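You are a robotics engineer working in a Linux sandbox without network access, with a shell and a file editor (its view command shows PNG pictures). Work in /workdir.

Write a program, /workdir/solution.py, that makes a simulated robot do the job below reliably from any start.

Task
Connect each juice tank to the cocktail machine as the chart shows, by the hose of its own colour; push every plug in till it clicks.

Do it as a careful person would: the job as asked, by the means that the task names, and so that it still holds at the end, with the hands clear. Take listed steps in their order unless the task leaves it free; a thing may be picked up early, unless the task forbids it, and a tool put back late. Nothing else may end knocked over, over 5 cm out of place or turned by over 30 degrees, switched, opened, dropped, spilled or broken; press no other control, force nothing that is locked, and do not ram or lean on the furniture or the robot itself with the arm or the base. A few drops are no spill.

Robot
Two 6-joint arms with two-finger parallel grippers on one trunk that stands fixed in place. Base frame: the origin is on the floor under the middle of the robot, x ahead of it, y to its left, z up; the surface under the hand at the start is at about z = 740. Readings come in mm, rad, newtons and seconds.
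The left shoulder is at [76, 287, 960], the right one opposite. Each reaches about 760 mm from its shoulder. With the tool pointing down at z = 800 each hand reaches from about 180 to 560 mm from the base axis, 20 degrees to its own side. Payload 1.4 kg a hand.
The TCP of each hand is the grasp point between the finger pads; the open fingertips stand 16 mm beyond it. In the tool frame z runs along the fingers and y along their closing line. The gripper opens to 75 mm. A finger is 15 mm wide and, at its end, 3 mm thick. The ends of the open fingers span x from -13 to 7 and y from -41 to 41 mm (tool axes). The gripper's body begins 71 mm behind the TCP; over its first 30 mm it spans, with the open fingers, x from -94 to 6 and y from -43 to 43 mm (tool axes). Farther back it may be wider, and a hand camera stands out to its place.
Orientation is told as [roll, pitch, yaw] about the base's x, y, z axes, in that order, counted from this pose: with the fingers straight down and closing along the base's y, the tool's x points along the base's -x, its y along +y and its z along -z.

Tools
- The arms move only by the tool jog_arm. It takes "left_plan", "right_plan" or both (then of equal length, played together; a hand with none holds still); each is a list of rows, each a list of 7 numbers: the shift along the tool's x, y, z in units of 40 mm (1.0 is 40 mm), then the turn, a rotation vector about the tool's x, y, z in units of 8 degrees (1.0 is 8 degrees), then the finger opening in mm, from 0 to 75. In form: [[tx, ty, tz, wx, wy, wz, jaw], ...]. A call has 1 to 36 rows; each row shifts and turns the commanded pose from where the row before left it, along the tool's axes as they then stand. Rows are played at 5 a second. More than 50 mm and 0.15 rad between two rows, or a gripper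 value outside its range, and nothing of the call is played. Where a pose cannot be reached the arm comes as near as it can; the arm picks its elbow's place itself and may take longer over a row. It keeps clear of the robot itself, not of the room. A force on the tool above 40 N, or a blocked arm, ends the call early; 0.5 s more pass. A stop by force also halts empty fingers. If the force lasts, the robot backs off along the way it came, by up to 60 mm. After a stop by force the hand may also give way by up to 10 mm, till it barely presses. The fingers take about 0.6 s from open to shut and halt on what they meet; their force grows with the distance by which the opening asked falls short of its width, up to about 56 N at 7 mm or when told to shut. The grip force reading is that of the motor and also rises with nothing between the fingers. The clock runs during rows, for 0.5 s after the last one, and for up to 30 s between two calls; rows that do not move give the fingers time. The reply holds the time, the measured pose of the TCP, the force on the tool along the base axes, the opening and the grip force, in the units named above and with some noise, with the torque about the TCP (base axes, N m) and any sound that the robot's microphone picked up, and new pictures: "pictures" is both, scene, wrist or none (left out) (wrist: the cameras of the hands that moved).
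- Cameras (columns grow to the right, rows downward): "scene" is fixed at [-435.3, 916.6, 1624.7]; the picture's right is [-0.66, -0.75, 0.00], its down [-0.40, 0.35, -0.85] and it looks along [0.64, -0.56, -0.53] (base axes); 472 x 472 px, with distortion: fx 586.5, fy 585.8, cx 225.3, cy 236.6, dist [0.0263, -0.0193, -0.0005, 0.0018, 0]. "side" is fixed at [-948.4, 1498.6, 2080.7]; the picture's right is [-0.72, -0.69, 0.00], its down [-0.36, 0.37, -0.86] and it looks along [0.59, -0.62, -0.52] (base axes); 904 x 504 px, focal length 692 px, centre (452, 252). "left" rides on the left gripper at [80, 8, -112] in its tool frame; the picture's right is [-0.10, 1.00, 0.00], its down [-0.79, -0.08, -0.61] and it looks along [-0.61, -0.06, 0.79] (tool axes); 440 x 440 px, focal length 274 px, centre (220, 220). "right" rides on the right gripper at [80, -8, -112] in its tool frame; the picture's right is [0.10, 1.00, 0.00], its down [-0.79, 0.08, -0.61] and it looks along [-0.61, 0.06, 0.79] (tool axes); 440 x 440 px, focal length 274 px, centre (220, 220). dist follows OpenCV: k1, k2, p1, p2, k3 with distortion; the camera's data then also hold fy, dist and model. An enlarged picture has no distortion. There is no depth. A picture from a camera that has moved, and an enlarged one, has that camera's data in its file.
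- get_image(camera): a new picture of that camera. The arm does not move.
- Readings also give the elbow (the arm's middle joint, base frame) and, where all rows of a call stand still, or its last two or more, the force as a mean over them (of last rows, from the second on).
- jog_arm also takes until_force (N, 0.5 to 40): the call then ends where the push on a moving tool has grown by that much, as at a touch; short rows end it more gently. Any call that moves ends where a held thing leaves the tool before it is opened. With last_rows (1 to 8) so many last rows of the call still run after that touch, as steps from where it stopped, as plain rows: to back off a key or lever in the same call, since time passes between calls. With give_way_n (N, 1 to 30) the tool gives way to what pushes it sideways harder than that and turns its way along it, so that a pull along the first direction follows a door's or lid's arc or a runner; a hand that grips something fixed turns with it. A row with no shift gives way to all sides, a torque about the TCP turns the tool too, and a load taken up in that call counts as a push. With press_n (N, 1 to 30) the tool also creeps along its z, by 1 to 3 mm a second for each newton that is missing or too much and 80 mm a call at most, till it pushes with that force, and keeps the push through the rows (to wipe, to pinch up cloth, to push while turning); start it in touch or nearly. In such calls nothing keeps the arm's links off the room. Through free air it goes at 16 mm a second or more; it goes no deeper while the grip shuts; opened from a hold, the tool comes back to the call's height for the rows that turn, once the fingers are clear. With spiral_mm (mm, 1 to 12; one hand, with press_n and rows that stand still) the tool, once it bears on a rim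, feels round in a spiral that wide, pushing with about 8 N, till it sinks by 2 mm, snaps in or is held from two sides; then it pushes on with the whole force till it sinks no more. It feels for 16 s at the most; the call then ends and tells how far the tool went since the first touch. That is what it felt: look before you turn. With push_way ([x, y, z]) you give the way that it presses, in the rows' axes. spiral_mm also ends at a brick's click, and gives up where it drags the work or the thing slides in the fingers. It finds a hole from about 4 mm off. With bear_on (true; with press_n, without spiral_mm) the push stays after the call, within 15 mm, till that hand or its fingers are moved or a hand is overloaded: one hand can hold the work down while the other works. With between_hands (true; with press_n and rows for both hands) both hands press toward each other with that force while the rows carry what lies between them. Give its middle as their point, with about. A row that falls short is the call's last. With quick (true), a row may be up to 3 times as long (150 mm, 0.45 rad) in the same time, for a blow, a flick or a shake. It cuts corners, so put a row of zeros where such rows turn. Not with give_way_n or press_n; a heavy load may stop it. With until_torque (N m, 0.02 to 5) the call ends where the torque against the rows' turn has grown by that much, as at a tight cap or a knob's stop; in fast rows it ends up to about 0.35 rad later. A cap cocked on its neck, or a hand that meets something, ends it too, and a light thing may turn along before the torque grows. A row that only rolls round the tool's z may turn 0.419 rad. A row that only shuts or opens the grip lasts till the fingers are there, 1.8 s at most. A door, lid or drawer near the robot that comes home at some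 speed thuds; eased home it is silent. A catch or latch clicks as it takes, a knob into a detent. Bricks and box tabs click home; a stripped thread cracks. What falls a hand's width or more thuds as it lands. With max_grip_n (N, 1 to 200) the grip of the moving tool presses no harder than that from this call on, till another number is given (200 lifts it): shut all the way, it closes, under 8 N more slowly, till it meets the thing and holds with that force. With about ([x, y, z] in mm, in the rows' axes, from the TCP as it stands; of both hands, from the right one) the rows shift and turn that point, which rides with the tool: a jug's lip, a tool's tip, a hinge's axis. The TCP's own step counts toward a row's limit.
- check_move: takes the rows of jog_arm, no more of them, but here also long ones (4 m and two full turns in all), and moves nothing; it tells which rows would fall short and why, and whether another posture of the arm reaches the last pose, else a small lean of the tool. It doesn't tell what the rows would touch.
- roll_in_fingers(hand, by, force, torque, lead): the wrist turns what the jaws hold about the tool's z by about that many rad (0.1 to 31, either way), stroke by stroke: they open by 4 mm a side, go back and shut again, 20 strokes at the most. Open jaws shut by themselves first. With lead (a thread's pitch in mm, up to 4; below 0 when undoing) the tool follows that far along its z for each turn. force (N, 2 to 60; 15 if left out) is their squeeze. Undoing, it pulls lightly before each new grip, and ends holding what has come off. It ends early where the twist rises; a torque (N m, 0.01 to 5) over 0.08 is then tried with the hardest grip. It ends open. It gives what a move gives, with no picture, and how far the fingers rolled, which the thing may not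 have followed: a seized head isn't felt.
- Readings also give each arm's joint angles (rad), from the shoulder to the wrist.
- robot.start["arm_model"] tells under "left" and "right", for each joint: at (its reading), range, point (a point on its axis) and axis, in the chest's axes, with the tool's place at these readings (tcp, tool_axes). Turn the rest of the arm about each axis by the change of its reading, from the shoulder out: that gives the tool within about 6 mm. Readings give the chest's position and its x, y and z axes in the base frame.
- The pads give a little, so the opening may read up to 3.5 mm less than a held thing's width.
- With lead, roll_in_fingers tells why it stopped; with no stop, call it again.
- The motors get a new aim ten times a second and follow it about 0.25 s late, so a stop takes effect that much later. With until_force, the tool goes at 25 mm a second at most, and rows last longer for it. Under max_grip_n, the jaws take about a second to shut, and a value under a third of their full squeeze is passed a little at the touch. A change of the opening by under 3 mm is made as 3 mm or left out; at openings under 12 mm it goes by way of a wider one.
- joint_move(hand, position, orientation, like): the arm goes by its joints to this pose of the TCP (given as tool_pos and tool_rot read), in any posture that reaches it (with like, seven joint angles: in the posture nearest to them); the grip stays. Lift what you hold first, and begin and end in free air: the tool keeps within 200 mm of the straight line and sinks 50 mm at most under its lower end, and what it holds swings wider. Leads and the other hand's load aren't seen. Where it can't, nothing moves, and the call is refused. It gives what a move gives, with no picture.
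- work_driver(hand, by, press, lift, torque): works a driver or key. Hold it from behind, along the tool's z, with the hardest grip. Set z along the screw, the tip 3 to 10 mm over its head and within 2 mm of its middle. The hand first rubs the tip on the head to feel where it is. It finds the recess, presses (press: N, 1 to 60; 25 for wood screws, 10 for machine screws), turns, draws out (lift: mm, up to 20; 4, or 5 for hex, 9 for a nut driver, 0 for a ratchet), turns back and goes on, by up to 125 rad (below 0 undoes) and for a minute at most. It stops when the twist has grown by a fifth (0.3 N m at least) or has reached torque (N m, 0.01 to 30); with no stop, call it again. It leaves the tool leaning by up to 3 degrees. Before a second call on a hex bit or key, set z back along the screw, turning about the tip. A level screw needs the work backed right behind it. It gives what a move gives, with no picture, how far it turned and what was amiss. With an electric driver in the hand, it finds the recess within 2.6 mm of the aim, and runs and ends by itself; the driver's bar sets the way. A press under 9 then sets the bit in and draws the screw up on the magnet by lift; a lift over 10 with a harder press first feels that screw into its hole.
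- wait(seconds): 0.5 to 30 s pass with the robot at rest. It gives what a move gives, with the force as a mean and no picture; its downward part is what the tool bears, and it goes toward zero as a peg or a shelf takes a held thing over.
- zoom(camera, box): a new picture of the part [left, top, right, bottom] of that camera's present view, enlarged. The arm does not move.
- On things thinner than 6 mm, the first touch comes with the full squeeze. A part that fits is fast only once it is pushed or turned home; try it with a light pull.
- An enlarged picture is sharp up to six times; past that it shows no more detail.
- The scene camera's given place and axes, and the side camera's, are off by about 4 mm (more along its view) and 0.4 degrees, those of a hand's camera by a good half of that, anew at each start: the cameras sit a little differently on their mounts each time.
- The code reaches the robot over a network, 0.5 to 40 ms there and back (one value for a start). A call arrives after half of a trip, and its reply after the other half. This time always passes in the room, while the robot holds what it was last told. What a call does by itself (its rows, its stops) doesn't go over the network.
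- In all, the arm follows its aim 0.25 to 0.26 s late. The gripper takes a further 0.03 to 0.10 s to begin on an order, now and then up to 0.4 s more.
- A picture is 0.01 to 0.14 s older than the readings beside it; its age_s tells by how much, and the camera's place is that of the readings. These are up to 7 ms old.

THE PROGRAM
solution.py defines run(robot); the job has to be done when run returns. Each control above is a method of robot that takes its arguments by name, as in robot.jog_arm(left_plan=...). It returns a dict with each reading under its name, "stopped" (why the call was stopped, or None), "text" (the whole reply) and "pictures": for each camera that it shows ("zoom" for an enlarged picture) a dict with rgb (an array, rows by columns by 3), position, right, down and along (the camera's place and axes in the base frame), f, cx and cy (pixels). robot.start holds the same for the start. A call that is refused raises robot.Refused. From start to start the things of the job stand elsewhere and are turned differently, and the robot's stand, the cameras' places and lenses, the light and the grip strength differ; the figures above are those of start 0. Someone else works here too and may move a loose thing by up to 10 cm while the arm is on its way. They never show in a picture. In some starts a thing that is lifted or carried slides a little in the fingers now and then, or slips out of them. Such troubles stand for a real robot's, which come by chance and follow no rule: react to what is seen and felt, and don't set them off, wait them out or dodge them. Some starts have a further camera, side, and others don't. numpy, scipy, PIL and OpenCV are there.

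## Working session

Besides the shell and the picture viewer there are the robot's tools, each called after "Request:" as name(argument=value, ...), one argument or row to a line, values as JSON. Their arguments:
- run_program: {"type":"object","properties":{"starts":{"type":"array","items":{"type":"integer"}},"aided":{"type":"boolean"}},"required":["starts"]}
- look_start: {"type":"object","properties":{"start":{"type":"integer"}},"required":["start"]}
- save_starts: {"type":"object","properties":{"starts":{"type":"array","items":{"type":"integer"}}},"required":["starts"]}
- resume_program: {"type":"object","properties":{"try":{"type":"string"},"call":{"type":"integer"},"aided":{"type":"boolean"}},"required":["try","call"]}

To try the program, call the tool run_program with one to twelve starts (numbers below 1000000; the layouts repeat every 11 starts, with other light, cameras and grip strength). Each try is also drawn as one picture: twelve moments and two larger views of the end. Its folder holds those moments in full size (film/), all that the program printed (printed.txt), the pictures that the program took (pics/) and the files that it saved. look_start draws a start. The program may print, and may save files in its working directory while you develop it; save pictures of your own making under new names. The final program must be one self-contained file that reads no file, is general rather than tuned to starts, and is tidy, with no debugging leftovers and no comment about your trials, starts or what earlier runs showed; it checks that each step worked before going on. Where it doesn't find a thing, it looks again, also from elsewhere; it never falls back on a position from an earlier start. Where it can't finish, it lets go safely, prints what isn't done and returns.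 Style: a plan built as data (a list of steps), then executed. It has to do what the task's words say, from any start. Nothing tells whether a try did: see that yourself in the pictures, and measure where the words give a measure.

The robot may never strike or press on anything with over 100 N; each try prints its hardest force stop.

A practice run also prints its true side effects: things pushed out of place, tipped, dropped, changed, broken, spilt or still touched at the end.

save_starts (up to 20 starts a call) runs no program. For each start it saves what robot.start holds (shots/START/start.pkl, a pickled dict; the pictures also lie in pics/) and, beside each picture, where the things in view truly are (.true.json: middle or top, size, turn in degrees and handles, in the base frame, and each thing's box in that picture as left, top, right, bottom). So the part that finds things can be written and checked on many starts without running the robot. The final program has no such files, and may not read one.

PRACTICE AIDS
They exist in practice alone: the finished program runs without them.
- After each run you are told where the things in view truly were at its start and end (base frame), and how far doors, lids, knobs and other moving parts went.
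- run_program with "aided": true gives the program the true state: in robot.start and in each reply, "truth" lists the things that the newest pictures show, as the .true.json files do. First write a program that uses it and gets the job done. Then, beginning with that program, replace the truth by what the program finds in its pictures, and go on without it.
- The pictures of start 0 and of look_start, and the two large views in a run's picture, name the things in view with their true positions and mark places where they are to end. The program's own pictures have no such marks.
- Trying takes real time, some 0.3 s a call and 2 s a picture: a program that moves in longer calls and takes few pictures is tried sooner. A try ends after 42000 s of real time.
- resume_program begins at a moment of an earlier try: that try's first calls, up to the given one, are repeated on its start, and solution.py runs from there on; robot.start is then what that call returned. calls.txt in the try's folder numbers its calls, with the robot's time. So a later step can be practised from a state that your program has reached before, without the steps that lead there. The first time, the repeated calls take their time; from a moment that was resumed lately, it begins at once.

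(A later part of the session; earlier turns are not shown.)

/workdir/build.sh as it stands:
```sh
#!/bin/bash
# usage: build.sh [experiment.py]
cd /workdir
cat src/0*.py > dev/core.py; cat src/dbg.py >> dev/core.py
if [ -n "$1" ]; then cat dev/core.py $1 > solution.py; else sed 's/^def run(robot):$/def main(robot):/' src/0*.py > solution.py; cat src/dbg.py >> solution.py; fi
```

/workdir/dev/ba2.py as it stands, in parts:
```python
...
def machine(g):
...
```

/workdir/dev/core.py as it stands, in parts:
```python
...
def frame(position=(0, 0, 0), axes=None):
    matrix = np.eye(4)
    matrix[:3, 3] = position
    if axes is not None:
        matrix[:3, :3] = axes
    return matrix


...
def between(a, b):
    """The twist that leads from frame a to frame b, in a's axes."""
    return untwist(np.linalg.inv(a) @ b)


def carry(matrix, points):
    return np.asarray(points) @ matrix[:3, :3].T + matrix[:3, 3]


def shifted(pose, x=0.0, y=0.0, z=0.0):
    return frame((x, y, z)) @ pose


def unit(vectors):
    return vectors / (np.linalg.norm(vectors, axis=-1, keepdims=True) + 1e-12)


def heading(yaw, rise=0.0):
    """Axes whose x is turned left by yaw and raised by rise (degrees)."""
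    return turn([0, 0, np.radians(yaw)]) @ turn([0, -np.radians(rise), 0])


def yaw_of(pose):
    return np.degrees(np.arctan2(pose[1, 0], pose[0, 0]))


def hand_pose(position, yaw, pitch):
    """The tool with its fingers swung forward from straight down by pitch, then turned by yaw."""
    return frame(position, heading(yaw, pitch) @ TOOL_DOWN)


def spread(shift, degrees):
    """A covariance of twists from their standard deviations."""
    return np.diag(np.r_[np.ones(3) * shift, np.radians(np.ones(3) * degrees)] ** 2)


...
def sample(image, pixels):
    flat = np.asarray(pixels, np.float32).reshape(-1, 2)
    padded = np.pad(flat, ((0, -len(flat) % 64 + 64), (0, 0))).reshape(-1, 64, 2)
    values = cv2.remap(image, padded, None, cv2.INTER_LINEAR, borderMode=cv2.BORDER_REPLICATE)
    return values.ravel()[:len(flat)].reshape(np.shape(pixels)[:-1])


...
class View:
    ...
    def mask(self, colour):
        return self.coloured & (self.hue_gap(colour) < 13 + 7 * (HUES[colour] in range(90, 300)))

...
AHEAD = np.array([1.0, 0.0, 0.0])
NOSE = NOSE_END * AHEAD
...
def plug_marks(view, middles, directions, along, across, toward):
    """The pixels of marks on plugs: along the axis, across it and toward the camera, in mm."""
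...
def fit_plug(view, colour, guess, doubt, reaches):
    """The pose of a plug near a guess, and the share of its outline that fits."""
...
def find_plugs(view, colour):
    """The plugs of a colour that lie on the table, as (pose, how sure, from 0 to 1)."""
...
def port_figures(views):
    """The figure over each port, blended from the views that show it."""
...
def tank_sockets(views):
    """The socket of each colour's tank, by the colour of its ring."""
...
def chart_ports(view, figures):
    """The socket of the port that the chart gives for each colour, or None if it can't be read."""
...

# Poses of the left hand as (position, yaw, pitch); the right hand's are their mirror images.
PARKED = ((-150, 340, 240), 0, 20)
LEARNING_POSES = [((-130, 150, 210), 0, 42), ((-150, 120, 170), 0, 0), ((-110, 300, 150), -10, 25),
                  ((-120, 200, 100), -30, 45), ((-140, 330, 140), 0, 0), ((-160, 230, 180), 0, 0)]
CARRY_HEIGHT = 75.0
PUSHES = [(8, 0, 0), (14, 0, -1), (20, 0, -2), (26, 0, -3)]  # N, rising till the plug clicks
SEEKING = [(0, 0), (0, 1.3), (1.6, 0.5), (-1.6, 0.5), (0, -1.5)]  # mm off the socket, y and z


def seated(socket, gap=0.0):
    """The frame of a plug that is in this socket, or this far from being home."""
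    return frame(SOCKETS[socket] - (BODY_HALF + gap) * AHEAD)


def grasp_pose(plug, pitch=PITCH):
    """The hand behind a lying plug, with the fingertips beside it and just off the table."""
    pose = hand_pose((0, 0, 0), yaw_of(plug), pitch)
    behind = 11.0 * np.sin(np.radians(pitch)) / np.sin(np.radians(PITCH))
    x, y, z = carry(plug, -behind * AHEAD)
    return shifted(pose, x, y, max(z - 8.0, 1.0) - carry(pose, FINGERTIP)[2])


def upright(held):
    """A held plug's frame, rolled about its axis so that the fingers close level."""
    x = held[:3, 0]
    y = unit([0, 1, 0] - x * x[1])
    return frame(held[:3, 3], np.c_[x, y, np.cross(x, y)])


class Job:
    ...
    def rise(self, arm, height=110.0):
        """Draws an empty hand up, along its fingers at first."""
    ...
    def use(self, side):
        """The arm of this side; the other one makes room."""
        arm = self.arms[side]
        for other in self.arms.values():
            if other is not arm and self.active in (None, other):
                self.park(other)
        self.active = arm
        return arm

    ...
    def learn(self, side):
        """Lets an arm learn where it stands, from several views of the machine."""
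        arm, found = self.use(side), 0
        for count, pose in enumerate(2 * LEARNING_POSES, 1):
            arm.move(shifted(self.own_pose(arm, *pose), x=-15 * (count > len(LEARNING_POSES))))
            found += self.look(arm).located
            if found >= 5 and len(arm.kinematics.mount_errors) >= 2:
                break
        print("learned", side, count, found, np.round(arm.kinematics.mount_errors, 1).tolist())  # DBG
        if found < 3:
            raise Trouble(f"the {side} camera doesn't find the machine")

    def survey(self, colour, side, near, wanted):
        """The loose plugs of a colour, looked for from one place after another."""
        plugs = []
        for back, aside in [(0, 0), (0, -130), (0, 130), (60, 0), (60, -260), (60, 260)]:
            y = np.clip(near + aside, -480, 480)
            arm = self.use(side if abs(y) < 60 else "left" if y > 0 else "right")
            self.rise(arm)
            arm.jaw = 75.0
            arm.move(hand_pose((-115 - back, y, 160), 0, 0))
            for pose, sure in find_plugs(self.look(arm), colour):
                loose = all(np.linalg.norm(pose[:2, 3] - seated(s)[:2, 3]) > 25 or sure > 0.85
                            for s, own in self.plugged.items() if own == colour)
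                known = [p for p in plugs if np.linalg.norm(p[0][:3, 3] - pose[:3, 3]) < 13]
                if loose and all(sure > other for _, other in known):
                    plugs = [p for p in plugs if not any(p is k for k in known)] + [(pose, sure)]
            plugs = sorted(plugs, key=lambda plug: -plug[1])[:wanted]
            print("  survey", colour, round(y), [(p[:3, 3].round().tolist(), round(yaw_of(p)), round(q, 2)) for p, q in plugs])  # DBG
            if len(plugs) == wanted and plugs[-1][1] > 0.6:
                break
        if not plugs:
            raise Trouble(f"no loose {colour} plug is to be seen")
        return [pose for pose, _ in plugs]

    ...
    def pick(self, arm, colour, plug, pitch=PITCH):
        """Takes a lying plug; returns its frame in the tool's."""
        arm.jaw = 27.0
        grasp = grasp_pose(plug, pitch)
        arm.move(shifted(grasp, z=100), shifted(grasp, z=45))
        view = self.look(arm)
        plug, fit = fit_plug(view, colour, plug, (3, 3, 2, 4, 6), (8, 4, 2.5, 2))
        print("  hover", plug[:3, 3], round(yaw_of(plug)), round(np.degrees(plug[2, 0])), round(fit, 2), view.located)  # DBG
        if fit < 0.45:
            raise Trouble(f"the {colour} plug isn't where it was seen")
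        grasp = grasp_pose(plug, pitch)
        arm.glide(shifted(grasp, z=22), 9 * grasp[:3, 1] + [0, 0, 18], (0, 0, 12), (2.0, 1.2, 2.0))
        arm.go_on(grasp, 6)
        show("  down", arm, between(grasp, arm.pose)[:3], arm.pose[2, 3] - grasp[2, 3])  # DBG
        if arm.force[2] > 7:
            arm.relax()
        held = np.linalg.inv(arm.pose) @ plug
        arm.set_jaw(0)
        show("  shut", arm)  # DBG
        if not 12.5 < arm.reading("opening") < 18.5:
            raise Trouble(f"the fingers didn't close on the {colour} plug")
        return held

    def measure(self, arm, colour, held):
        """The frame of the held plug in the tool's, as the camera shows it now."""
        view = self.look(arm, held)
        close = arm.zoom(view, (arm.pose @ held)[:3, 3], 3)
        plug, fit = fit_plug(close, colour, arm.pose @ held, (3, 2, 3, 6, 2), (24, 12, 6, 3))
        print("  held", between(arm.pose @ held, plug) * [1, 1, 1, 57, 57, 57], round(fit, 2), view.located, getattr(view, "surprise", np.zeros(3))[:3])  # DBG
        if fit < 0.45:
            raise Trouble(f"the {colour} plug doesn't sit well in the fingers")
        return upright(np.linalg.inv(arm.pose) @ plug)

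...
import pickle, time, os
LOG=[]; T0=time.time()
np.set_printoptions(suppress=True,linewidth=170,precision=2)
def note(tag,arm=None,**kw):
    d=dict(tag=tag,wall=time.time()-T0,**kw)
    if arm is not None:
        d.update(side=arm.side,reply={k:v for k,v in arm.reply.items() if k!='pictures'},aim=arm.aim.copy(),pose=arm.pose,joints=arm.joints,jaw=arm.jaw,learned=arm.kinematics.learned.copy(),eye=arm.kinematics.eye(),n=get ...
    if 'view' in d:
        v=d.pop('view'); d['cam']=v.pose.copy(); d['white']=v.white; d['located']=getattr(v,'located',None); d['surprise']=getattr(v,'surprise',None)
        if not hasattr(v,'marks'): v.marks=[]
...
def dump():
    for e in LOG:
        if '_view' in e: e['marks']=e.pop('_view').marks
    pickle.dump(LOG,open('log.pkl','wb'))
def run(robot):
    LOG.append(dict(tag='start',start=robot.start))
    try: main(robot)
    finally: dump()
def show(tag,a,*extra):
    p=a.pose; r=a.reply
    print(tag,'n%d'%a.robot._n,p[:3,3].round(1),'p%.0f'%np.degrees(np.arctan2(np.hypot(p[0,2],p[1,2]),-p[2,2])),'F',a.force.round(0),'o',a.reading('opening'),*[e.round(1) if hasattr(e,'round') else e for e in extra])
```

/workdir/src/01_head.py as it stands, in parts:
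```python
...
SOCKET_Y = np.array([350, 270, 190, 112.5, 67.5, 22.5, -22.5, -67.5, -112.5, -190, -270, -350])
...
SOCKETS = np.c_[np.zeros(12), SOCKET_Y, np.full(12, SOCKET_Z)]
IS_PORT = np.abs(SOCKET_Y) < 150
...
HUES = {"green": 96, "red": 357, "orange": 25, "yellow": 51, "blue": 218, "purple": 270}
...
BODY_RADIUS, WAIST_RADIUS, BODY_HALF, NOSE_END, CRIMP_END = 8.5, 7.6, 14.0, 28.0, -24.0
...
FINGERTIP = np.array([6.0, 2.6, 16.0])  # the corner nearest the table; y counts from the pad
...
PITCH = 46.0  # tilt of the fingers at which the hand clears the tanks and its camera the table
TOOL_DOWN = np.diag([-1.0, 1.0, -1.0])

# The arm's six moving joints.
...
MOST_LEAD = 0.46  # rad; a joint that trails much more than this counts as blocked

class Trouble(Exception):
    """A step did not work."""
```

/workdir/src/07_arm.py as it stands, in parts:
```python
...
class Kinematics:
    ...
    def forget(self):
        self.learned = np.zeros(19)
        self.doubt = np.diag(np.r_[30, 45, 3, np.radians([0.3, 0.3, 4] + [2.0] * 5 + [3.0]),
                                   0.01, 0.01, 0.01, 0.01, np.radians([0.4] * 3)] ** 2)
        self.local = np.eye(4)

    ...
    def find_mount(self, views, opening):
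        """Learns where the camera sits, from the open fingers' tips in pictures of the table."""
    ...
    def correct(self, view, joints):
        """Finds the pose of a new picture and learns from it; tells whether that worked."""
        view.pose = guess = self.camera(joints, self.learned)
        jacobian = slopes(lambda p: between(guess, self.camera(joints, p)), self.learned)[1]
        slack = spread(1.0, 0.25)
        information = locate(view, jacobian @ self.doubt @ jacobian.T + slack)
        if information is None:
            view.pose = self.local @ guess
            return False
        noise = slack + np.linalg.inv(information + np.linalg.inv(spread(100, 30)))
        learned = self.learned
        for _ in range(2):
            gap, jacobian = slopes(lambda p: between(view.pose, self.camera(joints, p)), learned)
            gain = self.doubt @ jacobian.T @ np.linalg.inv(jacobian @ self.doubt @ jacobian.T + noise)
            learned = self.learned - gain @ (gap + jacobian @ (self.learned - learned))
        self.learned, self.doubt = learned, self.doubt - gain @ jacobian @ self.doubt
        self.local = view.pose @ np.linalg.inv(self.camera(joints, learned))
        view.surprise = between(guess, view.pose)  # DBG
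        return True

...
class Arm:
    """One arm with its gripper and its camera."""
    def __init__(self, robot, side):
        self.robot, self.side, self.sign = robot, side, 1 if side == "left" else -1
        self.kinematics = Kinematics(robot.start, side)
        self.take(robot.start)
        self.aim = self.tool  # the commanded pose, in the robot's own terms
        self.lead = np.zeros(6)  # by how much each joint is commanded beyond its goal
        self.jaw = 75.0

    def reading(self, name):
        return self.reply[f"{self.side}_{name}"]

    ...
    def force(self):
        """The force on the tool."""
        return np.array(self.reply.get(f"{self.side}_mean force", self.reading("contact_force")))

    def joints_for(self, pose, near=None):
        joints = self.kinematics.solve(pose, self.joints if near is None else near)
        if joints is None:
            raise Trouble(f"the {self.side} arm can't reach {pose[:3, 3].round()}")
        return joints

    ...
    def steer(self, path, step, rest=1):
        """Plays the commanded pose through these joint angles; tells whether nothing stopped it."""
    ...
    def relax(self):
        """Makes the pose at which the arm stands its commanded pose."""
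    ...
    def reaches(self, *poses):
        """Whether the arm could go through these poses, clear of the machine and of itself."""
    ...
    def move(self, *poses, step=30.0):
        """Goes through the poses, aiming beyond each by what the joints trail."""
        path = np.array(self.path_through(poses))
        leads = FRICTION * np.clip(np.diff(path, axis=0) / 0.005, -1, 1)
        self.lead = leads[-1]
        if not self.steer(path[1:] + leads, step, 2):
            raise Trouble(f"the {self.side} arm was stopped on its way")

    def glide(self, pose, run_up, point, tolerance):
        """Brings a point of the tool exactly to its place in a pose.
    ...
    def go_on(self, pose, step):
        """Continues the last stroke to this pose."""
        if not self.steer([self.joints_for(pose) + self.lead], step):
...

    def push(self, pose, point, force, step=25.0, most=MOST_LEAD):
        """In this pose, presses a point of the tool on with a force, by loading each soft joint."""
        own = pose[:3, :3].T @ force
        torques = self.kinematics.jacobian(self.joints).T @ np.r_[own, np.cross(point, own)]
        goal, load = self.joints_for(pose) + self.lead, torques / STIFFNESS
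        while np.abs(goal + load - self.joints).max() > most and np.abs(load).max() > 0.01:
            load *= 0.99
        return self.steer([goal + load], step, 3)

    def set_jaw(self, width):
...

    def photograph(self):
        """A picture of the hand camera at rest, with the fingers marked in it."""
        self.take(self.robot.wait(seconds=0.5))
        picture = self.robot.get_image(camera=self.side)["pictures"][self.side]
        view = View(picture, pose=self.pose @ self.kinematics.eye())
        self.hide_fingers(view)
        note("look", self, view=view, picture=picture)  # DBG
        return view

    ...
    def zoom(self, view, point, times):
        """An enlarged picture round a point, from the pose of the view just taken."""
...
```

```bash
cd /workdir && cat > src/08_job.py <<'E'
# ---------------------------------------------------------------- where plugs and hands go

def seated(socket, gap=0.0):
    """The frame of a plug that is in this socket, or this far from being home."""
    return frame(SOCKETS[socket] - (BODY_HALF + gap) * AHEAD)


def bow(sockets):
    """The points of the table over which a hose runs from these one or two sockets."""
    first, last = SOCKET_Y[sockets[0]], SOCKET_Y[sockets[-1]]
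    angles = np.linspace(0, np.pi, 80)
    return np.c_[-40 - 115 * np.sin(angles), (first + last + (first - last) * np.cos(angles)) / 2]


def room(plug, bows, enclosed=0.0):
    """How far, up to ROOM, a lying plug is from these hoses; less enclosed if one runs round it."""
    zone = carry(plug, np.outer((-25, -5, 15), AHEAD))[:, None, :2]
    distance = min([ROOM] + [np.linalg.norm(zone - points, axis=2).min() for points in bows])
    return distance - enclosed * any(np.prod(points[[0, -1], 1] - plug[1, 3]) < 0 for points in bows)


def grasp_pose(plug, along, yaw, pitch):
    """The hand with its fingertips beside a plug's axis and just over what the plug lies on."""
    pose = hand_pose((0, 0, 0), yaw, pitch)
    x, y, _ = carry(plug, along * AHEAD) - carry(pose, PINCH)
    height = max(plug[2, 3] - 8.0, 1.0) if along > -BODY_HALF else 0.5
    return shifted(pose, x, y, height - carry(pose, FINGERTIP)[2])


def grips(plug, styles):
    """Ways to take a plug, as (hand's pose, plug's frame in the tool's once held, opening)."""
    own = yaw_of(plug)
    for along, pitch in styles:
        for yaw in [own] + [own - np.copysign(180, own)] * (pitch == 0):
            for swing in dict.fromkeys(-np.clip(yaw, -most, most) for most in (0, 15, 30)):
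                hand = grasp_pose(plug, along, yaw + swing, pitch)
                held = np.linalg.inv(grasp_pose(plug, along, yaw, pitch)) @ plug
                yield hand, held, OPEN + 0.6 * abs(swing)


def beside_neighbours(hand, jaw, plug, others):
    """The hand's pose, moved sideways so that a finger comes down between two close plugs."""
    lines = [carry(np.linalg.inv(plug) @ other, np.outer(np.arange(-24, 25, 6), AHEAD))
             for other in others]
    points = np.vstack([np.zeros((0, 3))] + lines)
    aside = points[(np.abs(points[:, 0] + 6) < 14) & (np.abs(points[:, 1]) > 10), 1]
    finger = (jaw + FINGERTIP[1]) / 2
    left, right = (min(np.r_[2 * finger, sign * aside[sign * aside > 0]]) / 2 for sign in (1, -1))
    return shifted(hand, *plug[:3, 1] * np.clip(left - right, -5.5, 5.5))


def clears_plugs(hand, jaw, sockets):
    """Whether the open fingers can come down to this pose beside the plugs in these sockets."""
    x, y, _ = carry(hand, [(x, side * (jaw / 2 + 4), z) for x, z in [(-13, 16), (-15, -10), (7, -20)]
                           for side in (-1, -0.5, 0, 0.5, 1)]).T
    return not any(((x > -42) & (np.abs(y - SOCKET_Y[socket]) < 11)).any() for socket in sockets)


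def upright(held):
    """A held plug's frame, rolled about its axis so that the fingers close level."""
    x = held[:3, 0]
    y = unit([0, 1, 0] - x * x[1]) * np.sign(held[1, 1])
    return frame(held[:3, 3], np.c_[x, y, np.cross(x, y)])


def side_of(y):
    return "left" if y > 0 else "right"


# ---------------------------------------------------------------- the job

class Job:
    """The two arms, and what is known of the machine and the hoses."""

    def __init__(self, robot):
        self.arms = {side: Arm(robot, side) for side in ("left", "right")}
        self.active = None
        self.views = []  # pictures of the bare machine
        self.links = {}  # colour: (port's socket, tank's socket)
        self.plugged = {}  # socket: colour
        self.clicked = set()
        self.last_seen = {}  # colour: y

    # -------- moving and looking

    def use(self, side):
        """The arm of this side; the other one makes room."""
        arm = self.arms[side]
        if arm is not self.active:
            self.park("left" if side == "right" else "right")
            self.active = arm
            arm.relax()
        return arm

    def park(self, side):
        arm = self.arms[side]
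        arm.relax()
        arm.rise()
        arm.jaw = WIDE
        arm.move(arm.mirrored(*PARKED))

    def look(self, arm, held=None):
        plugs = [seated(socket) for socket in self.plugged]
        return arm.look(plugs if held is None else plugs + [arm.pose @ held])

    def learn(self, side):
        """Lets an arm learn where it stands, from several views of the machine."""
        arm, shots = self.use(side), []
        arm.rise()
        arm.jaw = WIDE
        for back in (0, 20, -15):
            for pose in LEARNING_POSES:
                arm.move(shifted(arm.mirrored(*pose), x=-back))
                shots.append((arm.photograph(), arm.joints))
            if arm.kinematics.find_mount([view for view, _ in shots], arm.reading("opening")):
                break
        arm.kinematics.forget()
        located = [view for view, joints in shots if arm.kinematics.correct(view, joints)]
        self.views += located
        if len(located) < 3:
            raise Trouble(f"the {side} camera doesn't find the machine")

    def read_chart(self):
        tanks, figures = tank_sockets(self.views), port_figures(self.views)
        for side in self.arms:
            arm = self.use(side)
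            for pose in CHART_POSES:
                arm.move(arm.mirrored(*pose))
                ports = chart_ports(arm.photograph(), figures)
                if ports:
                    self.links = {colour: (ports[colour], tanks[colour]) for colour in HUES}
                    return
        raise Trouble("the chart can't be read")

    def scan(self, y, back=0.0):
        """Looks down at the table; returns the view and its loose plugs as (colour, pose, how sure)."""
        near = abs(y) < 75 and self.active is not None
        arm = self.use(self.active.side if near else side_of(y))
        arm.rise()
        arm.jaw = WIDE
        arm.move(hand_pose((-90 - back, np.clip(y, -500, 500), 160), 0, 0))
        view = self.look(arm)
        seen = [(colour, *plug) for colour in HUES for plug in find_plugs(view, colour)]
        for colour in HUES:
            places = [pose[1, 3] for own, pose, sure in seen if own == colour and sure > SURE]
            if places:
                self.last_seen[colour] = np.mean(places)
        print("  scan", round(y), view.located, [(c[0], *p[:2, 3].round().astype(int).tolist(), round(yaw_of(p)), round(float(q), 1)) for c, p, q in seen])  # DBG
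        return view, seen

    def gap(self, view, colour, socket):
        """How far the plug in a socket is from being home, or None if there is none."""
        close = self.active.zoom(view, seated(socket)[:3, 3], 3)
        marks = plug_marks(close, seated(socket)[:3, 3], AHEAD, np.arange(-13, 0, 2), (-4, 0, 4), 0)
        share = sample(close.mask(colour).astype(np.float32), marks).mean()
        if share < (0.15 if socket in self.clicked else 0.5):
            return None
        plug, fit = fit_plug(close, colour, seated(socket, 2), (4, 0.8, 0.5, 1.5, 1.5), (24, 12, 6, 3))
        print("  gap", socket, round(share, 2), plug[:3, 3] - seated(socket)[:3, 3], round(fit, 2), socket in self.clicked)  # DBG
        return -BODY_HALF - plug[0, 3]

    def find(self, colour, socket):
        """The loose end of a hose that belongs in a socket, and the plugs that lie around it."""
        port, tank = self.links[colour]
        wanted = 2 - list(self.plugged.values()).count(colour)
        near, seen = self.last_seen.get(colour, SOCKET_Y[tank]), []
        for back, aside in SEARCH:
            found, seen = seen + self.scan(near + aside, back)[1], []
            for plug in sorted(found, key=lambda plug: -plug[2]):
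                if all(np.linalg.norm(plug[1][:3, 3] - other[1][:3, 3]) > 13 for other in seen):
                    seen.append(plug)
            ends = [pose for own, pose, sure in seen if own == colour and sure > SURE][:wanted]
            if len(ends) == wanted:
                break
        ends = ends or [pose for own, pose, _ in seen if own == colour][:1]
        if not ends:
            raise Trouble(f"no loose {colour} plug is to be seen")
        way, outward = sum(end[:3, 0] for end in ends), np.sign(SOCKET_Y[tank] - SOCKET_Y[port])
        ends.sort(key=lambda end: outward * np.cross(way, carry(end, -100 * AHEAD))[2])
        end, other = (ends[0], ends[-1]) if socket == port else (ends[-1], ends[0])
        self.last_seen[colour] = other[1, 3]
        return end, [pose for _, pose, _ in seen if pose is not end]

    # -------- room for the fingers

    def bows(self, coming=None):
        """The hoses that hang from the machine, and that of the colour which comes next."""
        hoses = [[s for s in sockets if s in self.plugged or colour == coming]
                 for colour, sockets in self.links.items()]
        return [bow(sockets) for sockets in hoses if sockets]

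    def spots(self, colour, plug, bows):
        """Places for a loose plug, the best first: with room, close by, toward its own tank."""
        tethers = [SOCKET_Y[socket] for socket, own in self.plugged.items() if own == colour]
        tank = SOCKET_Y[self.links[colour][1]]
        spots = [frame((x, y, BODY_RADIUS)) for x in (-65, -80, -95)
                 for y in np.clip(plug[1, 3] + np.arange(-240, 241, 6), -480, 480)
                 if all(abs(y - tether) < SPAN for tether in tethers)]
        return sorted(spots, key=lambda spot: 0.04 * np.linalg.norm(spot[:2, 3] - plug[:2, 3])
                      + 0.03 * abs(spot[1, 3] - tank) - room(spot, bows, 20))

    def make_room(self, colour, seen):
        """Shifts a plug over which the hose of this colour would run; tells whether there was one."""
        bows = self.bows(colour)
        tight = [(own, pose) for own, pose, sure in seen
                 if own != colour and sure > SURE and room(pose, bows, 20) < ROOM - 10]
        for own, pose in sorted(tight, key=lambda plug: -abs(plug[1][1, 3])):
            if room(self.spots(own, pose, bows)[0], bows, 20) > room(pose, bows, 20) + 8:
                others = [other for _, other, _ in seen if other is not pose]
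                self.shift(own, pose, others, bows, BY_BODY + BY_HOSE)
                return True
        return False

    def shift(self, colour, plug, others, bows, styles):
        """Lays a plug where it can be taken from behind, as nearly facing the machine as can be."""
        spot, yaw = self.spots(colour, plug, bows)[0], yaw_of(plug)
        print("  shift", colour, plug[:2, 3], round(yaw), "to", spot[:2, 3])  # DBG
        goals = [spot @ frame(axes=heading(yaw - np.clip(yaw, -most, most))) for most in (180, 90, 45)]
        for side in sorted(self.arms, key=lambda side: side != side_of(plug[1, 3] + spot[1, 3])):
            arm = self.use(side)
            for goal in goals:
                for hand, held, jaw in grips(plug, styles):
                    down = goal @ np.linalg.inv(upright(held))
                    if self.can_take(arm, hand, jaw, shifted(down, z=20), down):
                        held = self.pick(arm, colour, plug, others, hand, held, jaw)
                        self.lay(arm, held, goal)
                        return
        raise Trouble(f"the {colour} plug lies out of reach")

    # -------- handling a plug

    def can_take(self, arm, hand, jaw, *onward):
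        return clears_plugs(hand, jaw, self.plugged) and \
            arm.reaches(shifted(hand, z=100), shifted(hand, x=-4, z=45), hand, *onward)

    def pick(self, arm, colour, plug, others, hand, held, jaw):
        """Looks closely at a plug and takes it; returns its frame in the tool's."""
        arm.jaw = jaw
        arm.move(shifted(hand, z=100), shifted(hand, z=45))
        view = self.look(arm)
        seen, fit = fit_plug(view, colour, plug, (3, 3, 2, 4, 6), (8, 4, 2.5, 2))
        print("  hover", seen[:3, 3], round(yaw_of(seen)), round(np.degrees(seen[2, 0])), round(fit, 2), view.located, "hand", round(yaw_of(hand @ frame(axes=TOOL_DOWN))), round(np.degrees(np.arccos(-hand[2, 2]))), held[:3, 3])  # DBG
        if fit < 0.4:
            raise Trouble(f"the {colour} plug isn't where it was seen")
        along = (np.linalg.inv(held) @ np.r_[PINCH, 1])[0]
        swing = yaw_of(seen @ np.linalg.inv(plug))
        hand = grasp_pose(seen, along, *np.add(hand_angles(hand), (swing, 0)))
        hand = beside_neighbours(hand, jaw, seen, others) if along > -BODY_HALF else hand
        arm.glide(shifted(hand, z=22), 9 * hand[:3, 1] + [0, 0, 18], PINCH, (2.0, 1.2, 2.0))
        arm.go_on(hand, 6)
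        show("  down", arm, between(hand, arm.pose)[:3], arm.pose[2, 3] - hand[2, 3])  # DBG
        if arm.force[2] > 7:
            arm.relax()
        arm.set_jaw(0 if along > -BODY_HALF else 3)
        show("  shut", arm)  # DBG
        if not (12.5 < arm.reading("opening") < 18.5 if along > -BODY_HALF else 3.5 < arm.reading("opening") < 12):
            raise Trouble(f"the fingers didn't close on the {colour} plug")
        return held

    def lay(self, arm, held, goal):
        """Draws a held plug off the machine and lays it down; a short way it slides, pushing others aside."""
        start, down = arm.pose, goal @ np.linalg.inv(upright(held))
        short = np.linalg.norm((start @ held)[:3, 3] - goal[:3, 3]) < 75
        level = down[2, 3] + (3 if short else CARRY_HEIGHT - BODY_RADIUS)
        back = shifted(start, min(0, -65 - (start @ held)[0, 3]), 0, 3)
        arm.move(back, shifted(back, z=level - back[2, 3]), shifted(down, z=level - down[2, 3]),
                 shifted(down, z=2), step=12)
        show("  laid", arm)  # DBG
        arm.set_jaw(OPEN + 10)
        arm.rise()

    def fetch(self, colour, socket, afresh):
        """Puts a loose plug into a socket, or first lays it better if that can't be done."""
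        plug, others = self.find(colour, socket)
        bows, home = self.bows(), seated(socket, 20)
        better = room(self.spots(colour, plug, bows)[0], bows) - room(plug, bows)
        if not afresh and (room(plug, bows) > ROOM - 14 or better < 8):
            for side in sorted(self.arms, key=lambda side: side != side_of(plug[1, 3] + home[1, 3])):
                arm = self.use(side)
                for hand, held, jaw in grips(plug, BY_BODY[:1]):
                    if self.can_take(arm, hand, jaw, shifted(hand, z=60), home @ np.linalg.inv(upright(held))):
                        self.insert(arm, colour, socket, self.pick(arm, colour, plug, others, hand, held, jaw))
                        return
        self.shift(colour, plug, others, bows, BY_HOSE + BY_BODY if afresh else BY_BODY + BY_HOSE)

    def measure(self, arm, colour, held):
        """The frame of the held plug in the tool's, as the camera shows it now."""
        view = self.look(arm, held)
        close = arm.zoom(view, (arm.pose @ held)[:3, 3], 3)
        plug, fit = fit_plug(close, colour, arm.pose @ held, (3, 2, 3, 6, 2), (24, 12, 6, 3))
        print("  held", between(arm.pose @ held, plug) * [1, 1, 1, 57, 57, 57], round(fit, 2), view.located, getattr(view, "surprise", np.zeros(3))[:3])  # DBG
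        held = upright(np.linalg.inv(arm.pose) @ plug)
        along, _, above = carry(np.linalg.inv(held), PINCH)
        pitch = hand_angles(np.linalg.inv(held))[1]
        if fit < 0.4 or not (-14 < along < 1.5 and above < 6 and 37 < pitch < 60):
            raise Trouble(f"the {colour} plug doesn't sit well in the fingers")
        return held

    def insert(self, arm, colour, socket, held):
        """Lifts the held plug, brings it to a socket and pushes it in."""
        slack = np.sign(SOCKET_Y[list(self.links[colour])].mean() - SOCKET_Y[socket])
        outward = np.sign(SOCKET_Y[socket] - 300 * arm.sign)

        def hand(gap, y=0.0, z=0.0):
            return shifted(seated(socket, gap), 0, y, z) @ np.linalg.inv(upright(held))

        x, _, z = (arm.pose @ held)[:3, 3]
        arm.move(shifted(arm.pose, min(0, -50 - x) / 2, 0, 10),
                 shifted(arm.pose, min(0, -50 - x), 0, CARRY_HEIGHT - z), step=15)
        try:
            for offset in SEEKING:
                y, z = offset + np.median(arm.offsets, axis=0)
                arm.move(hand(36, 38 * slack, 28), step=20)
                held = self.measure(arm, colour, held)
                arm.move(hand(34, 7 * outward, 24), hand(34, 7 * outward), step=15)
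                self.look(arm, held)
                arm.glide(hand(19, y, z), (-15, 7 * outward, 0), carry(held, NOSE), (1.5, 0.7, 0.7))
                show("  aimed", arm, carry(arm.pose @ held, NOSE) - SOCKETS[socket])  # DBG
                arm.go_on(hand(12, y, z), 3)
                if self.press(arm, socket, held, hand(0, y, z)):
                    self.plugged[socket] = colour
                    arm.let_go()
                    return
                arm.move(hand(32, 0, 2), step=10)
            raise Trouble(f"the {colour} plug doesn't find its socket")
        except Trouble:
            if arm.reading("opening") > 8:
                self.lay(arm, held, self.spots(colour, arm.pose @ held, self.bows(colour))[0])
            raise

    def press(self, arm, socket, held, home):
        """Presses harder and harder till the plug clicks; tells whether its nose is in."""
        def nose():
            return carry(arm.pose @ held, NOSE) - SOCKETS[socket]

        show("  touch", arm, nose())  # DBG
        trim = 0.0
        for gap, forward, down, most in PUSHES:
            free = arm.push(shifted(home, -gap), carry(held, NOSE), (forward, 0, trim - down), most)
            show(f"  push {forward}", arm, nose(), arm.heard)  # DBG
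            if "snap" in arm.heard or "click" in arm.heard:
                self.clicked.add(socket)
            if socket in self.clicked or nose()[0] < 3.5 or arm.reading("opening") < 8:
                break
            trim += 0.8 * (arm.force[2] - down) * free
        arm.steer([arm.joints], 40)
        arm.relax()
        show("  eased", arm, nose())  # DBG
        if socket in self.clicked:
            arm.offsets.append(nose()[1:].clip(-2.5, 2.5))
        return socket in self.clicked or nose()[0] > 5.5

    def press_again(self, colour, socket, gap):
        """Takes a plug that sticks out of its socket, and pushes it home."""
        arm, plug = self.use(side_of(SOCKET_Y[self.links[colour][1]])), seated(socket, gap)
        self.clicked.discard(socket)
        held = self.pick(arm, colour, plug, [], *next(grips(plug, BY_BODY[:1])))
        self.press(arm, socket, held, shifted(arm.pose, gap))
        arm.let_go()

    # -------- the steps

    def connect(self, colour, socket):
        """Looks at a socket and does what it needs next, till its plug is seen to be home."""
        failures = shifts = 0
        for _ in range(12):
            try:
                view, seen = self.scan(SOCKET_Y[socket])
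                gap = self.gap(view, colour, socket)
                if gap is None:
                    self.plugged.pop(socket, None)
                    self.clicked.discard(socket)
                    shifts += 1
                    if shifts > 4 or not self.make_room(colour, seen):
                        self.fetch(colour, socket, failures % 3 == 2)
                    continue
                self.plugged[socket] = colour
                if gap < (4.0 if socket in self.clicked else 1.5):
                    return
                self.press_again(colour, socket, gap)
            except Trouble as trouble:
                print(f"Trying again: {trouble}.")
                failures += 1
                self.active.let_go()
        raise Trouble(f"the {colour} plug isn't home in its {'port' if IS_PORT[socket] else 'tank'}")


def hose_steps(job):
    """From the inner tanks outward, so that no hose is laid over loose plugs; the port's end first."""
    colours = sorted(job.links, key=lambda colour: abs(SOCKET_Y[job.links[colour][1]]))
    return [(job.connect, colour, socket) for colour in colours for socket in job.links[colour]]


def execute(steps):
    """Does the steps in their order; returns what went wrong in them."""
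    troubles = []
    for action, *arguments in steps:
        print("STEP", action.__name__, arguments, "call", action.__self__.arms["left"].robot._n)  # DBG
        try:
            action(*arguments)
        except Trouble as trouble:
            print("FAILED", trouble)  # DBG
            troubles.append(trouble)
    return troubles


def run(robot):
    job = Job(robot)
    troubles = execute([(job.learn, "right"), (job.learn, "left"), (job.read_chart,)])
    if job.links:
        connect = hose_steps(job)
        troubles = execute(connect)
        troubles = execute(connect)
    troubles += execute([(job.park, side) for side in job.arms])
    for trouble in troubles:
        print(f"Not done: {trouble}.")
E
python3 - <<'E'
p='/workdir/src/01_head.py'; s=open(p).read()
s=s.replace('''TOOL_DOWN = np.diag([-1.0, 1.0, -1.0])
''','''PINCH = np.array([0.0, 0.0, 12.0])  # where the pads hold a plug
TOOL_DOWN = np.diag([-1.0, 1.0, -1.0])
OPEN, WIDE = 27.0, 75.0
''')
s=s.replace('''

class Trouble''','''
# Poses of the left hand as (position, yaw, pitch); the right hand's are their mirror images.
PARKED = ((-150, 340, 240), 0, 20)
LEARNING_POSES = [((-130, 150, 210), 0, 42), ((-150, 120, 170), 0, 0), ((-110, 300, 150), -10, 25),
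                  ((-120, 200, 100), -30, 45), ((-140, 330, 140), 0, 0), ((-160, 230, 180), 0, 0)]
CHART_POSES = [((-60, 330, 380), 5, 58), ((-90, 290, 400), 10, 55), ((-90, 250, 400), -12, 55),
               ((-90, 400, 400), 20, 50)]

# Handling.
SEARCH = [(0, 0), (60, 0), (0, -140), (0, 140), (70, -140), (70, 140), (30, -280), (30, 280)]  # back, aside
BY_BODY = [(-2.5, PITCH), (-2.5, 25.0), (-2.5, 0.0)]  # where along a plug to pinch, at what pitch
BY_HOSE = [(-45.0, PITCH), (-45.0, 0.0)]
SURE = 0.6  # from here on a sighting counts as a plug
ROOM = 40.0  # what the fingers need between a loose plug and a connected hose
SPAN = 250.0  # how far apart a hose's plugs can lie
CARRY_HEIGHT = 75.0
SEEKING = np.array([(0, 0), (0, 1.4), (1.6, 0.4), (-1.6, 0.4), (0, -1.6)])  # off the socket in y and z
PUSHES = [  # the gap aimed at, the force forward and down (N), the joints' greatest lead (rad)
    (6, 8, 0, MOST_LEAD), (1, 15, 1, MOST_LEAD), (1, 26, 3, MOST_LEAD), (1, 36, 5, 0.7), (1, 42, 8, 0.8)]


class Trouble''')
open(p,'w').write(s)
p='/workdir/src/02_geom.py'; s=open(p).read()
s=s.replace('''def spread(''','''def hand_angles(pose):
    """The yaw and pitch of a pose of the tool."""
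    return np.degrees([np.arctan2(-pose[0, 1], pose[1, 1]), np.arctan2(-pose[2, 0], -pose[2, 2])])


def spread(''')
open(p,'w').write(s)
p='/workdir/src/07_arm.py'; s=open(p).read()
s=s.replace('''        self.jaw = 75.0
''','''        self.jaw = WIDE
        self.offsets = [np.array([0.0, 0.6])]  # where, in y and z, seated plugs seemed off their sockets
''')
s=s.replace('''    def joints_for(self''','''    def mirrored(self, position, yaw, pitch):
        """This hand's version of a pose that is told for the left one."""
        return hand_pose(np.multiply(position, (1, self.sign, 1)), self.sign * yaw, pitch)

    def joints_for(self''')
s=s.replace('''    def push(self, pose, point, force, step=25.0, most=MOST_LEAD):''','''    def push(self, pose, point, force, most):''')
s=s.replace('''        return self.steer([goal + load], step, 3)
''','''        return self.steer([goal + load], 25 if most <= MOST_LEAD else 45, 3)
''')
s=s.replace('''    def photograph(self):''','''    def rise(self, height=110.0):
        """Draws the empty hand up, a little backward at first."""
        pose = self.pose
        if pose[2, 3] < height - 15:
            back = shifted(pose, *(pose[:3, 2] * [-15, -15, -40]))
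            up = shifted(back, z=height - back[2, 3])
            straight = shifted(pose, z=height - pose[2, 3])
            self.move(*([back, up] if self.reaches(back, up) else [straight]), step=20)

    def let_go(self):
        self.set_jaw(max(self.jaw, OPEN))
        with suppress(Trouble):
            self.rise()

    def photograph(self):''')
open(p,'w').write(s)
p='/workdir/src/dbg.py'; s=open(p).read()
s=s.replace('''LOG=[]; T0=time.time()
''','''LOG=[]; T0=time.time()
import builtins,sys
_F=[]
def print(*a):
    if not _F: return builtins.print(*a)
    builtins.print(*a,file=_F[0],flush=True)
    if str(a[0]).startswith(('Not done','FAILED')): builtins.print(*a)
''').replace('''    LOG.append(dict(tag='start',start=robot.start))
''','''    LOG.append(dict(tag='start',start=robot.start)); _F.append(open('dbg.txt','w'))
''').replace("finally: dump()","finally: dump(); print('wall',round(time.time()-T0))")
open(p,'w').write(s)
E
./build.sh; cat > tmp/t.py <<'E'
import sys; sys.path.insert(0,'dev')
from core import *
for y,p in [(30,46),(-100,0),(10,25)]: print(hand_angles(hand_pose((0,0,0),y,p)))
pl=frame((-80,100,8.5),heading(40))
for h,held,j in grips(pl,BY_BODY+BY_HOSE): print(h[:3,3],hand_angles(h),held[:3,3],j,carry(np.linalg.inv(held),PINCH),hand_angles(np.linalg.inv(upright(held))))
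E
python3 tmp/t.py
```

```text
[30. 46.]
[-100.   -0.]
[10. 25.]
[-88.53  92.84  16.43] [40. 46.] [-2.03  0.   13.52] 27.0 [-2.5  -0.   -0.41] [ 0. 46.]
[-89.74  94.74  16.43] [25. 46.] [-2.03  0.   13.52] 36.0 [-2.5  -0.   -0.41] [ 0. 46.]
[-90.42  96.89  16.43] [10. 46.] [-2.03  0.   13.52] 45.0 [-2.5  -0.   -0.41] [ 0. 46.]
[-85.8   95.13  18.04] [40. 25.] [-2.83  0.   11.84] 27.0 [-2.5  -0.   -1.34] [ 0. 25.]
[-86.51  96.25  18.04] [25. 25.] [-2.83  0.   11.84] 36.0 [-2.5  -0.   -1.34] [ 0. 25.]
[-86.91  97.51  18.04] [10. 25.] [-2.83  0.   11.84] 45.0 [-2.5  -0.   -1.34] [ 0. 25.]
[-81.92  98.39  17.  ] [40. -0.] [-2.5  0.   8.5] 27.0 [-2.5 -0.  -3.5] [0. 0.]
[-81.92  98.39  17.  ] [25. -0.] [-2.5  0.   8.5] 36.0 [-2.5 -0.  -3.5] [0. 0.]
[-81.92  98.39  17.  ] [10. -0.] [-2.5  0.   8.5] 45.0 [-2.5 -0.  -3.5] [0. 0.]
[-81.92  98.39  17.  ] [-140.   -0.] [2.5 0.  8.5] 27.0 [-2.5 -0.  -3.5] [-180.    0.]
[-81.92  98.39  17.  ] [-125.   -0.] [2.5 0.  8.5] 36.0 [-2.5 -0.  -3.5] [-180.    0.]
[-81.92  98.39  17.  ] [-110.   -0.] [2.5 0.  8.5] 45.0 [-2.5 -0.  -3.5] [-180.    0.]
[-121.08   65.53   15.93] [40. 46.] [-31.91   0.    43.74] 27.0 [-45.    -0.    -0.91] [ 0. 46.]
[-122.3    67.43   15.93] [25. 46.] [-31.91   0.    43.74] 36.0 [-45.    -0.    -0.91] [ 0. 46.]
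[-122.97   69.58   15.93] [10. 46.] [-31.91   0.    43.74] 45.0 [-45.    -0.    -0.91] [ 0. 46.]
[-114.47   71.07   16.5 ] [40. -0.] [-45.   0.   8.] 27.0 [-45.  -0.  -4.] [0. 0.]
[-114.47   71.07   16.5 ] [25. -0.] [-45.   0.   8.] 36.0 [-45.  -0.  -4.] [0. 0.]
[-114.47   71.07   16.5 ] [10. -0.] [-45.   0.   8.] 45.0 [-45.  -0.  -4.] [0. 0.]
[-114.47   71.07   16.5 ] [-140.   -0.] [45.  0.  8.] 27.0 [-45.  -0.  -4.] [-180.    0.]
[-114.47   71.07   16.5 ] [-125.   -0.] [45.  0.  8.] 36.0 [-45.  -0.  -4.] [-180.    0.]
[-114.47   71.07   16.5 ] [-110.   -0.] [45.  0.  8.] 45.0 [-45.  -0.  -4.] [-180.    0.]
```

```bash
cd /workdir && python3 - <<'E'
p='/workdir/src/08_job.py'; s=open(p).read()
s=s.replace('''        arm.set_jaw(0 if along > -BODY_HALF else 3)
''','''        held = np.linalg.inv(arm.pose) @ hand @ held
        held[1, 3] = 0.0
        arm.set_jaw(0 if along > -BODY_HALF else 3)
''')
open(p,'w').write(s)
E
./build.sh
```

```text
(no output)
```

Request:
run_program(
  starts=[5,2],
  aided=true,
)

```text
start 5: the program ran to its end; ended at 2703 s after 2058 calls; force stops 3, the hardest at 51 N; side effects: none; picture: runs/016_start5/film.png
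truly, at the start (base frame, mm): green hose middle [288.0, 340.0, 744.0]; green hose plug middle [400.0, 375.0, 748.0], turned -87.0 degrees; green hose plug middle [402.0, 316.0, 748.0], turned -87.0 degrees; red hose middle [301.0, 218.0, 746.0]; red hose plug middle [413.0, 268.0, 748.0], turned -78.0 degrees; red hose plug middle [412.0, 214.0, 749.0], turned -76.0 degrees; orange hose middle [297.0, 127.0, 747.0]; orange hose plug middle [411.0, 119.0, 748.0], turned -108.0 degrees; orange hose plug middle [402.0, 73.0, 748.0], turned -105.0 degrees; yellow hose middle [260.0, -11.0, 744.0]; yellow hose plug middle [357.0, -78.0, 748.0], turned -110.0 degrees; yellow hose plug middle [377.0, -21.0, 748.0], turned -110.0 degrees; blue hose middle [298.0, -201.0, 744.0]; blue hose plug middle [403.0, -252.0, 748.0], turned -101.0 degrees; blue hose plug middle [415.0, -194.0, 748.0], turned -101.0 degrees; purple hose middle [254.0, -324.0, 744.0]
truly, at the end (base frame, mm): green hose middle [323.0, 114.0, 759.0]; green hose plug middle [391.0, 230.0, 749.0], turned -49.0 degrees; green hose plug middle [462.0, 75.0, 780.0], turned -94.0 degrees; red hose middle [367.0, 126.0, 767.0]; red hose plug middle [471.0, 232.0, 780.0], turned -92.0 degrees; red hose plug middle [456.0, -14.0, 780.0], turned -95.0 degrees; orange hose middle [358.0, 166.0, 765.0]; orange hose plug middle [466.0, 153.0, 780.0], turned -94.0 degrees; orange hose plug middle [392.0, 267.0, 767.0], turned -22.0 degrees; yellow hose middle [354.0, -91.0, 763.0]; yellow hose plug middle [444.0, -226.0, 780.0], turned -95.0 degrees; yellow hose plug middle [459.0, 30.0, 780.0], turned -92.0 degrees; blue hose middle [332.0, -314.0, 763.0]; blue hose plug middle [440.0, -307.0, 780.0], turned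 -92.0 degrees; blue hose plug middle [427.0, -345.0, 791.0], turned -94.0 degrees; purple hose middle [313.0, -187.0, 754.0]
FAILED the orange plug isn't home in its port
FAILED the blue plug isn't home in its port
FAILED the green plug isn't home in its tank
FAILED the purple plug isn't home in its tank
FAILED the orange plug isn't home in its port
FAILED the blue plug isn't home in its port
FAILED the green plug isn't home in its tank
FAILED the purple plug isn't home in its tank
Not done: the orange plug isn't home in its port.
Not done: the blue plug isn't home in its port.
Not done: the green plug isn't home in its tank.
Not done: the purple plug isn't home in its tank.

start 2: the program ran to its end; ended at 2819 s after 2098 calls; force stops 0; side effects: none; picture: runs/016_start2/film.png
truly, at the start (base frame, mm): green hose middle [250.0, 377.0, 747.0]; green hose plug middle [349.0, 350.0, 751.0], turned 85.0 degrees; green hose plug middle [340.0, 314.0, 749.0], turned 47.0 degrees; red hose middle [282.0, 221.0, 744.0]; red hose plug middle [391.0, 261.0, 748.0], turned -86.0 degrees; red hose plug middle [398.0, 201.0, 748.0], turned -84.0 degrees; orange hose middle [290.0, 88.0, 744.0]; orange hose plug middle [407.0, 84.0, 748.0], turned -107.0 degrees; orange hose plug middle [390.0, 27.0, 748.0], turned -107.0 degrees; yellow hose middle [258.0, -47.0, 744.0]; yellow hose plug middle [370.0, -81.0, 748.0], turned -93.0 degrees; yellow hose plug middle [373.0, -22.0, 748.0], turned -93.0 degrees; blue hose middle [268.0, -178.0, 744.0]; blue hose plug middle [367.0, -242.0, 748.0], turned -108.0 degrees; blue hose plug middle [385.0, -185.0, 748.0], turned -108.0 degrees; purple hose middle [291.0, -418.0, 744.0]
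truly, at the end (base frame, mm): green hose middle [354.0, 349.0, 768.0]; green hose plug middle [428.0, 421.0, 780.0], turned 141.0 degrees; green hose plug middle [457.0, 366.0, 780.0], turned 92.0 degrees; red hose middle [351.0, 294.0, 764.0]; red hose plug middle [459.0, 286.0, 780.0], turned -89.0 degrees; red hose plug middle [385.0, 393.0, 781.0], turned -24.0 degrees; orange hose middle [345.0, 191.0, 759.0]; orange hose plug middle [461.0, 206.0, 780.0], turned -89.0 degrees; orange hose plug middle [343.0, 282.0, 772.0], turned -2.0 degrees; yellow hose middle [369.0, -46.0, 764.0]; yellow hose plug middle [470.0, -173.0, 780.0], turned -90.0 degrees; yellow hose plug middle [464.0, 83.0, 780.0], turned -87.0 degrees; blue hose middle [374.0, -255.0, 763.0]; blue hose plug middle [472.0, -254.0, 780.0], turned -89.0 degrees; blue hose plug middle [438.0, -346.0, 751.0], turned -147.0 degrees; purple hose middle [368.0, -217.0, 768.0]
FAILED the orange plug isn't home in its port
FAILED the red plug isn't home in its port
FAILED the blue plug isn't home in its port
FAILED the green plug isn't home in its port
FAILED the orange plug isn't home in its port
FAILED the red plug isn't home in its port
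FAILED the blue plug isn't home in its port
FAILED the green plug isn't home in its port
Not done: the orange plug isn't home in its port.
Not done: the red plug isn't home in its port.
Not done: the blue plug isn't home in its port.
Not done: the green plug isn't home in its port.
```

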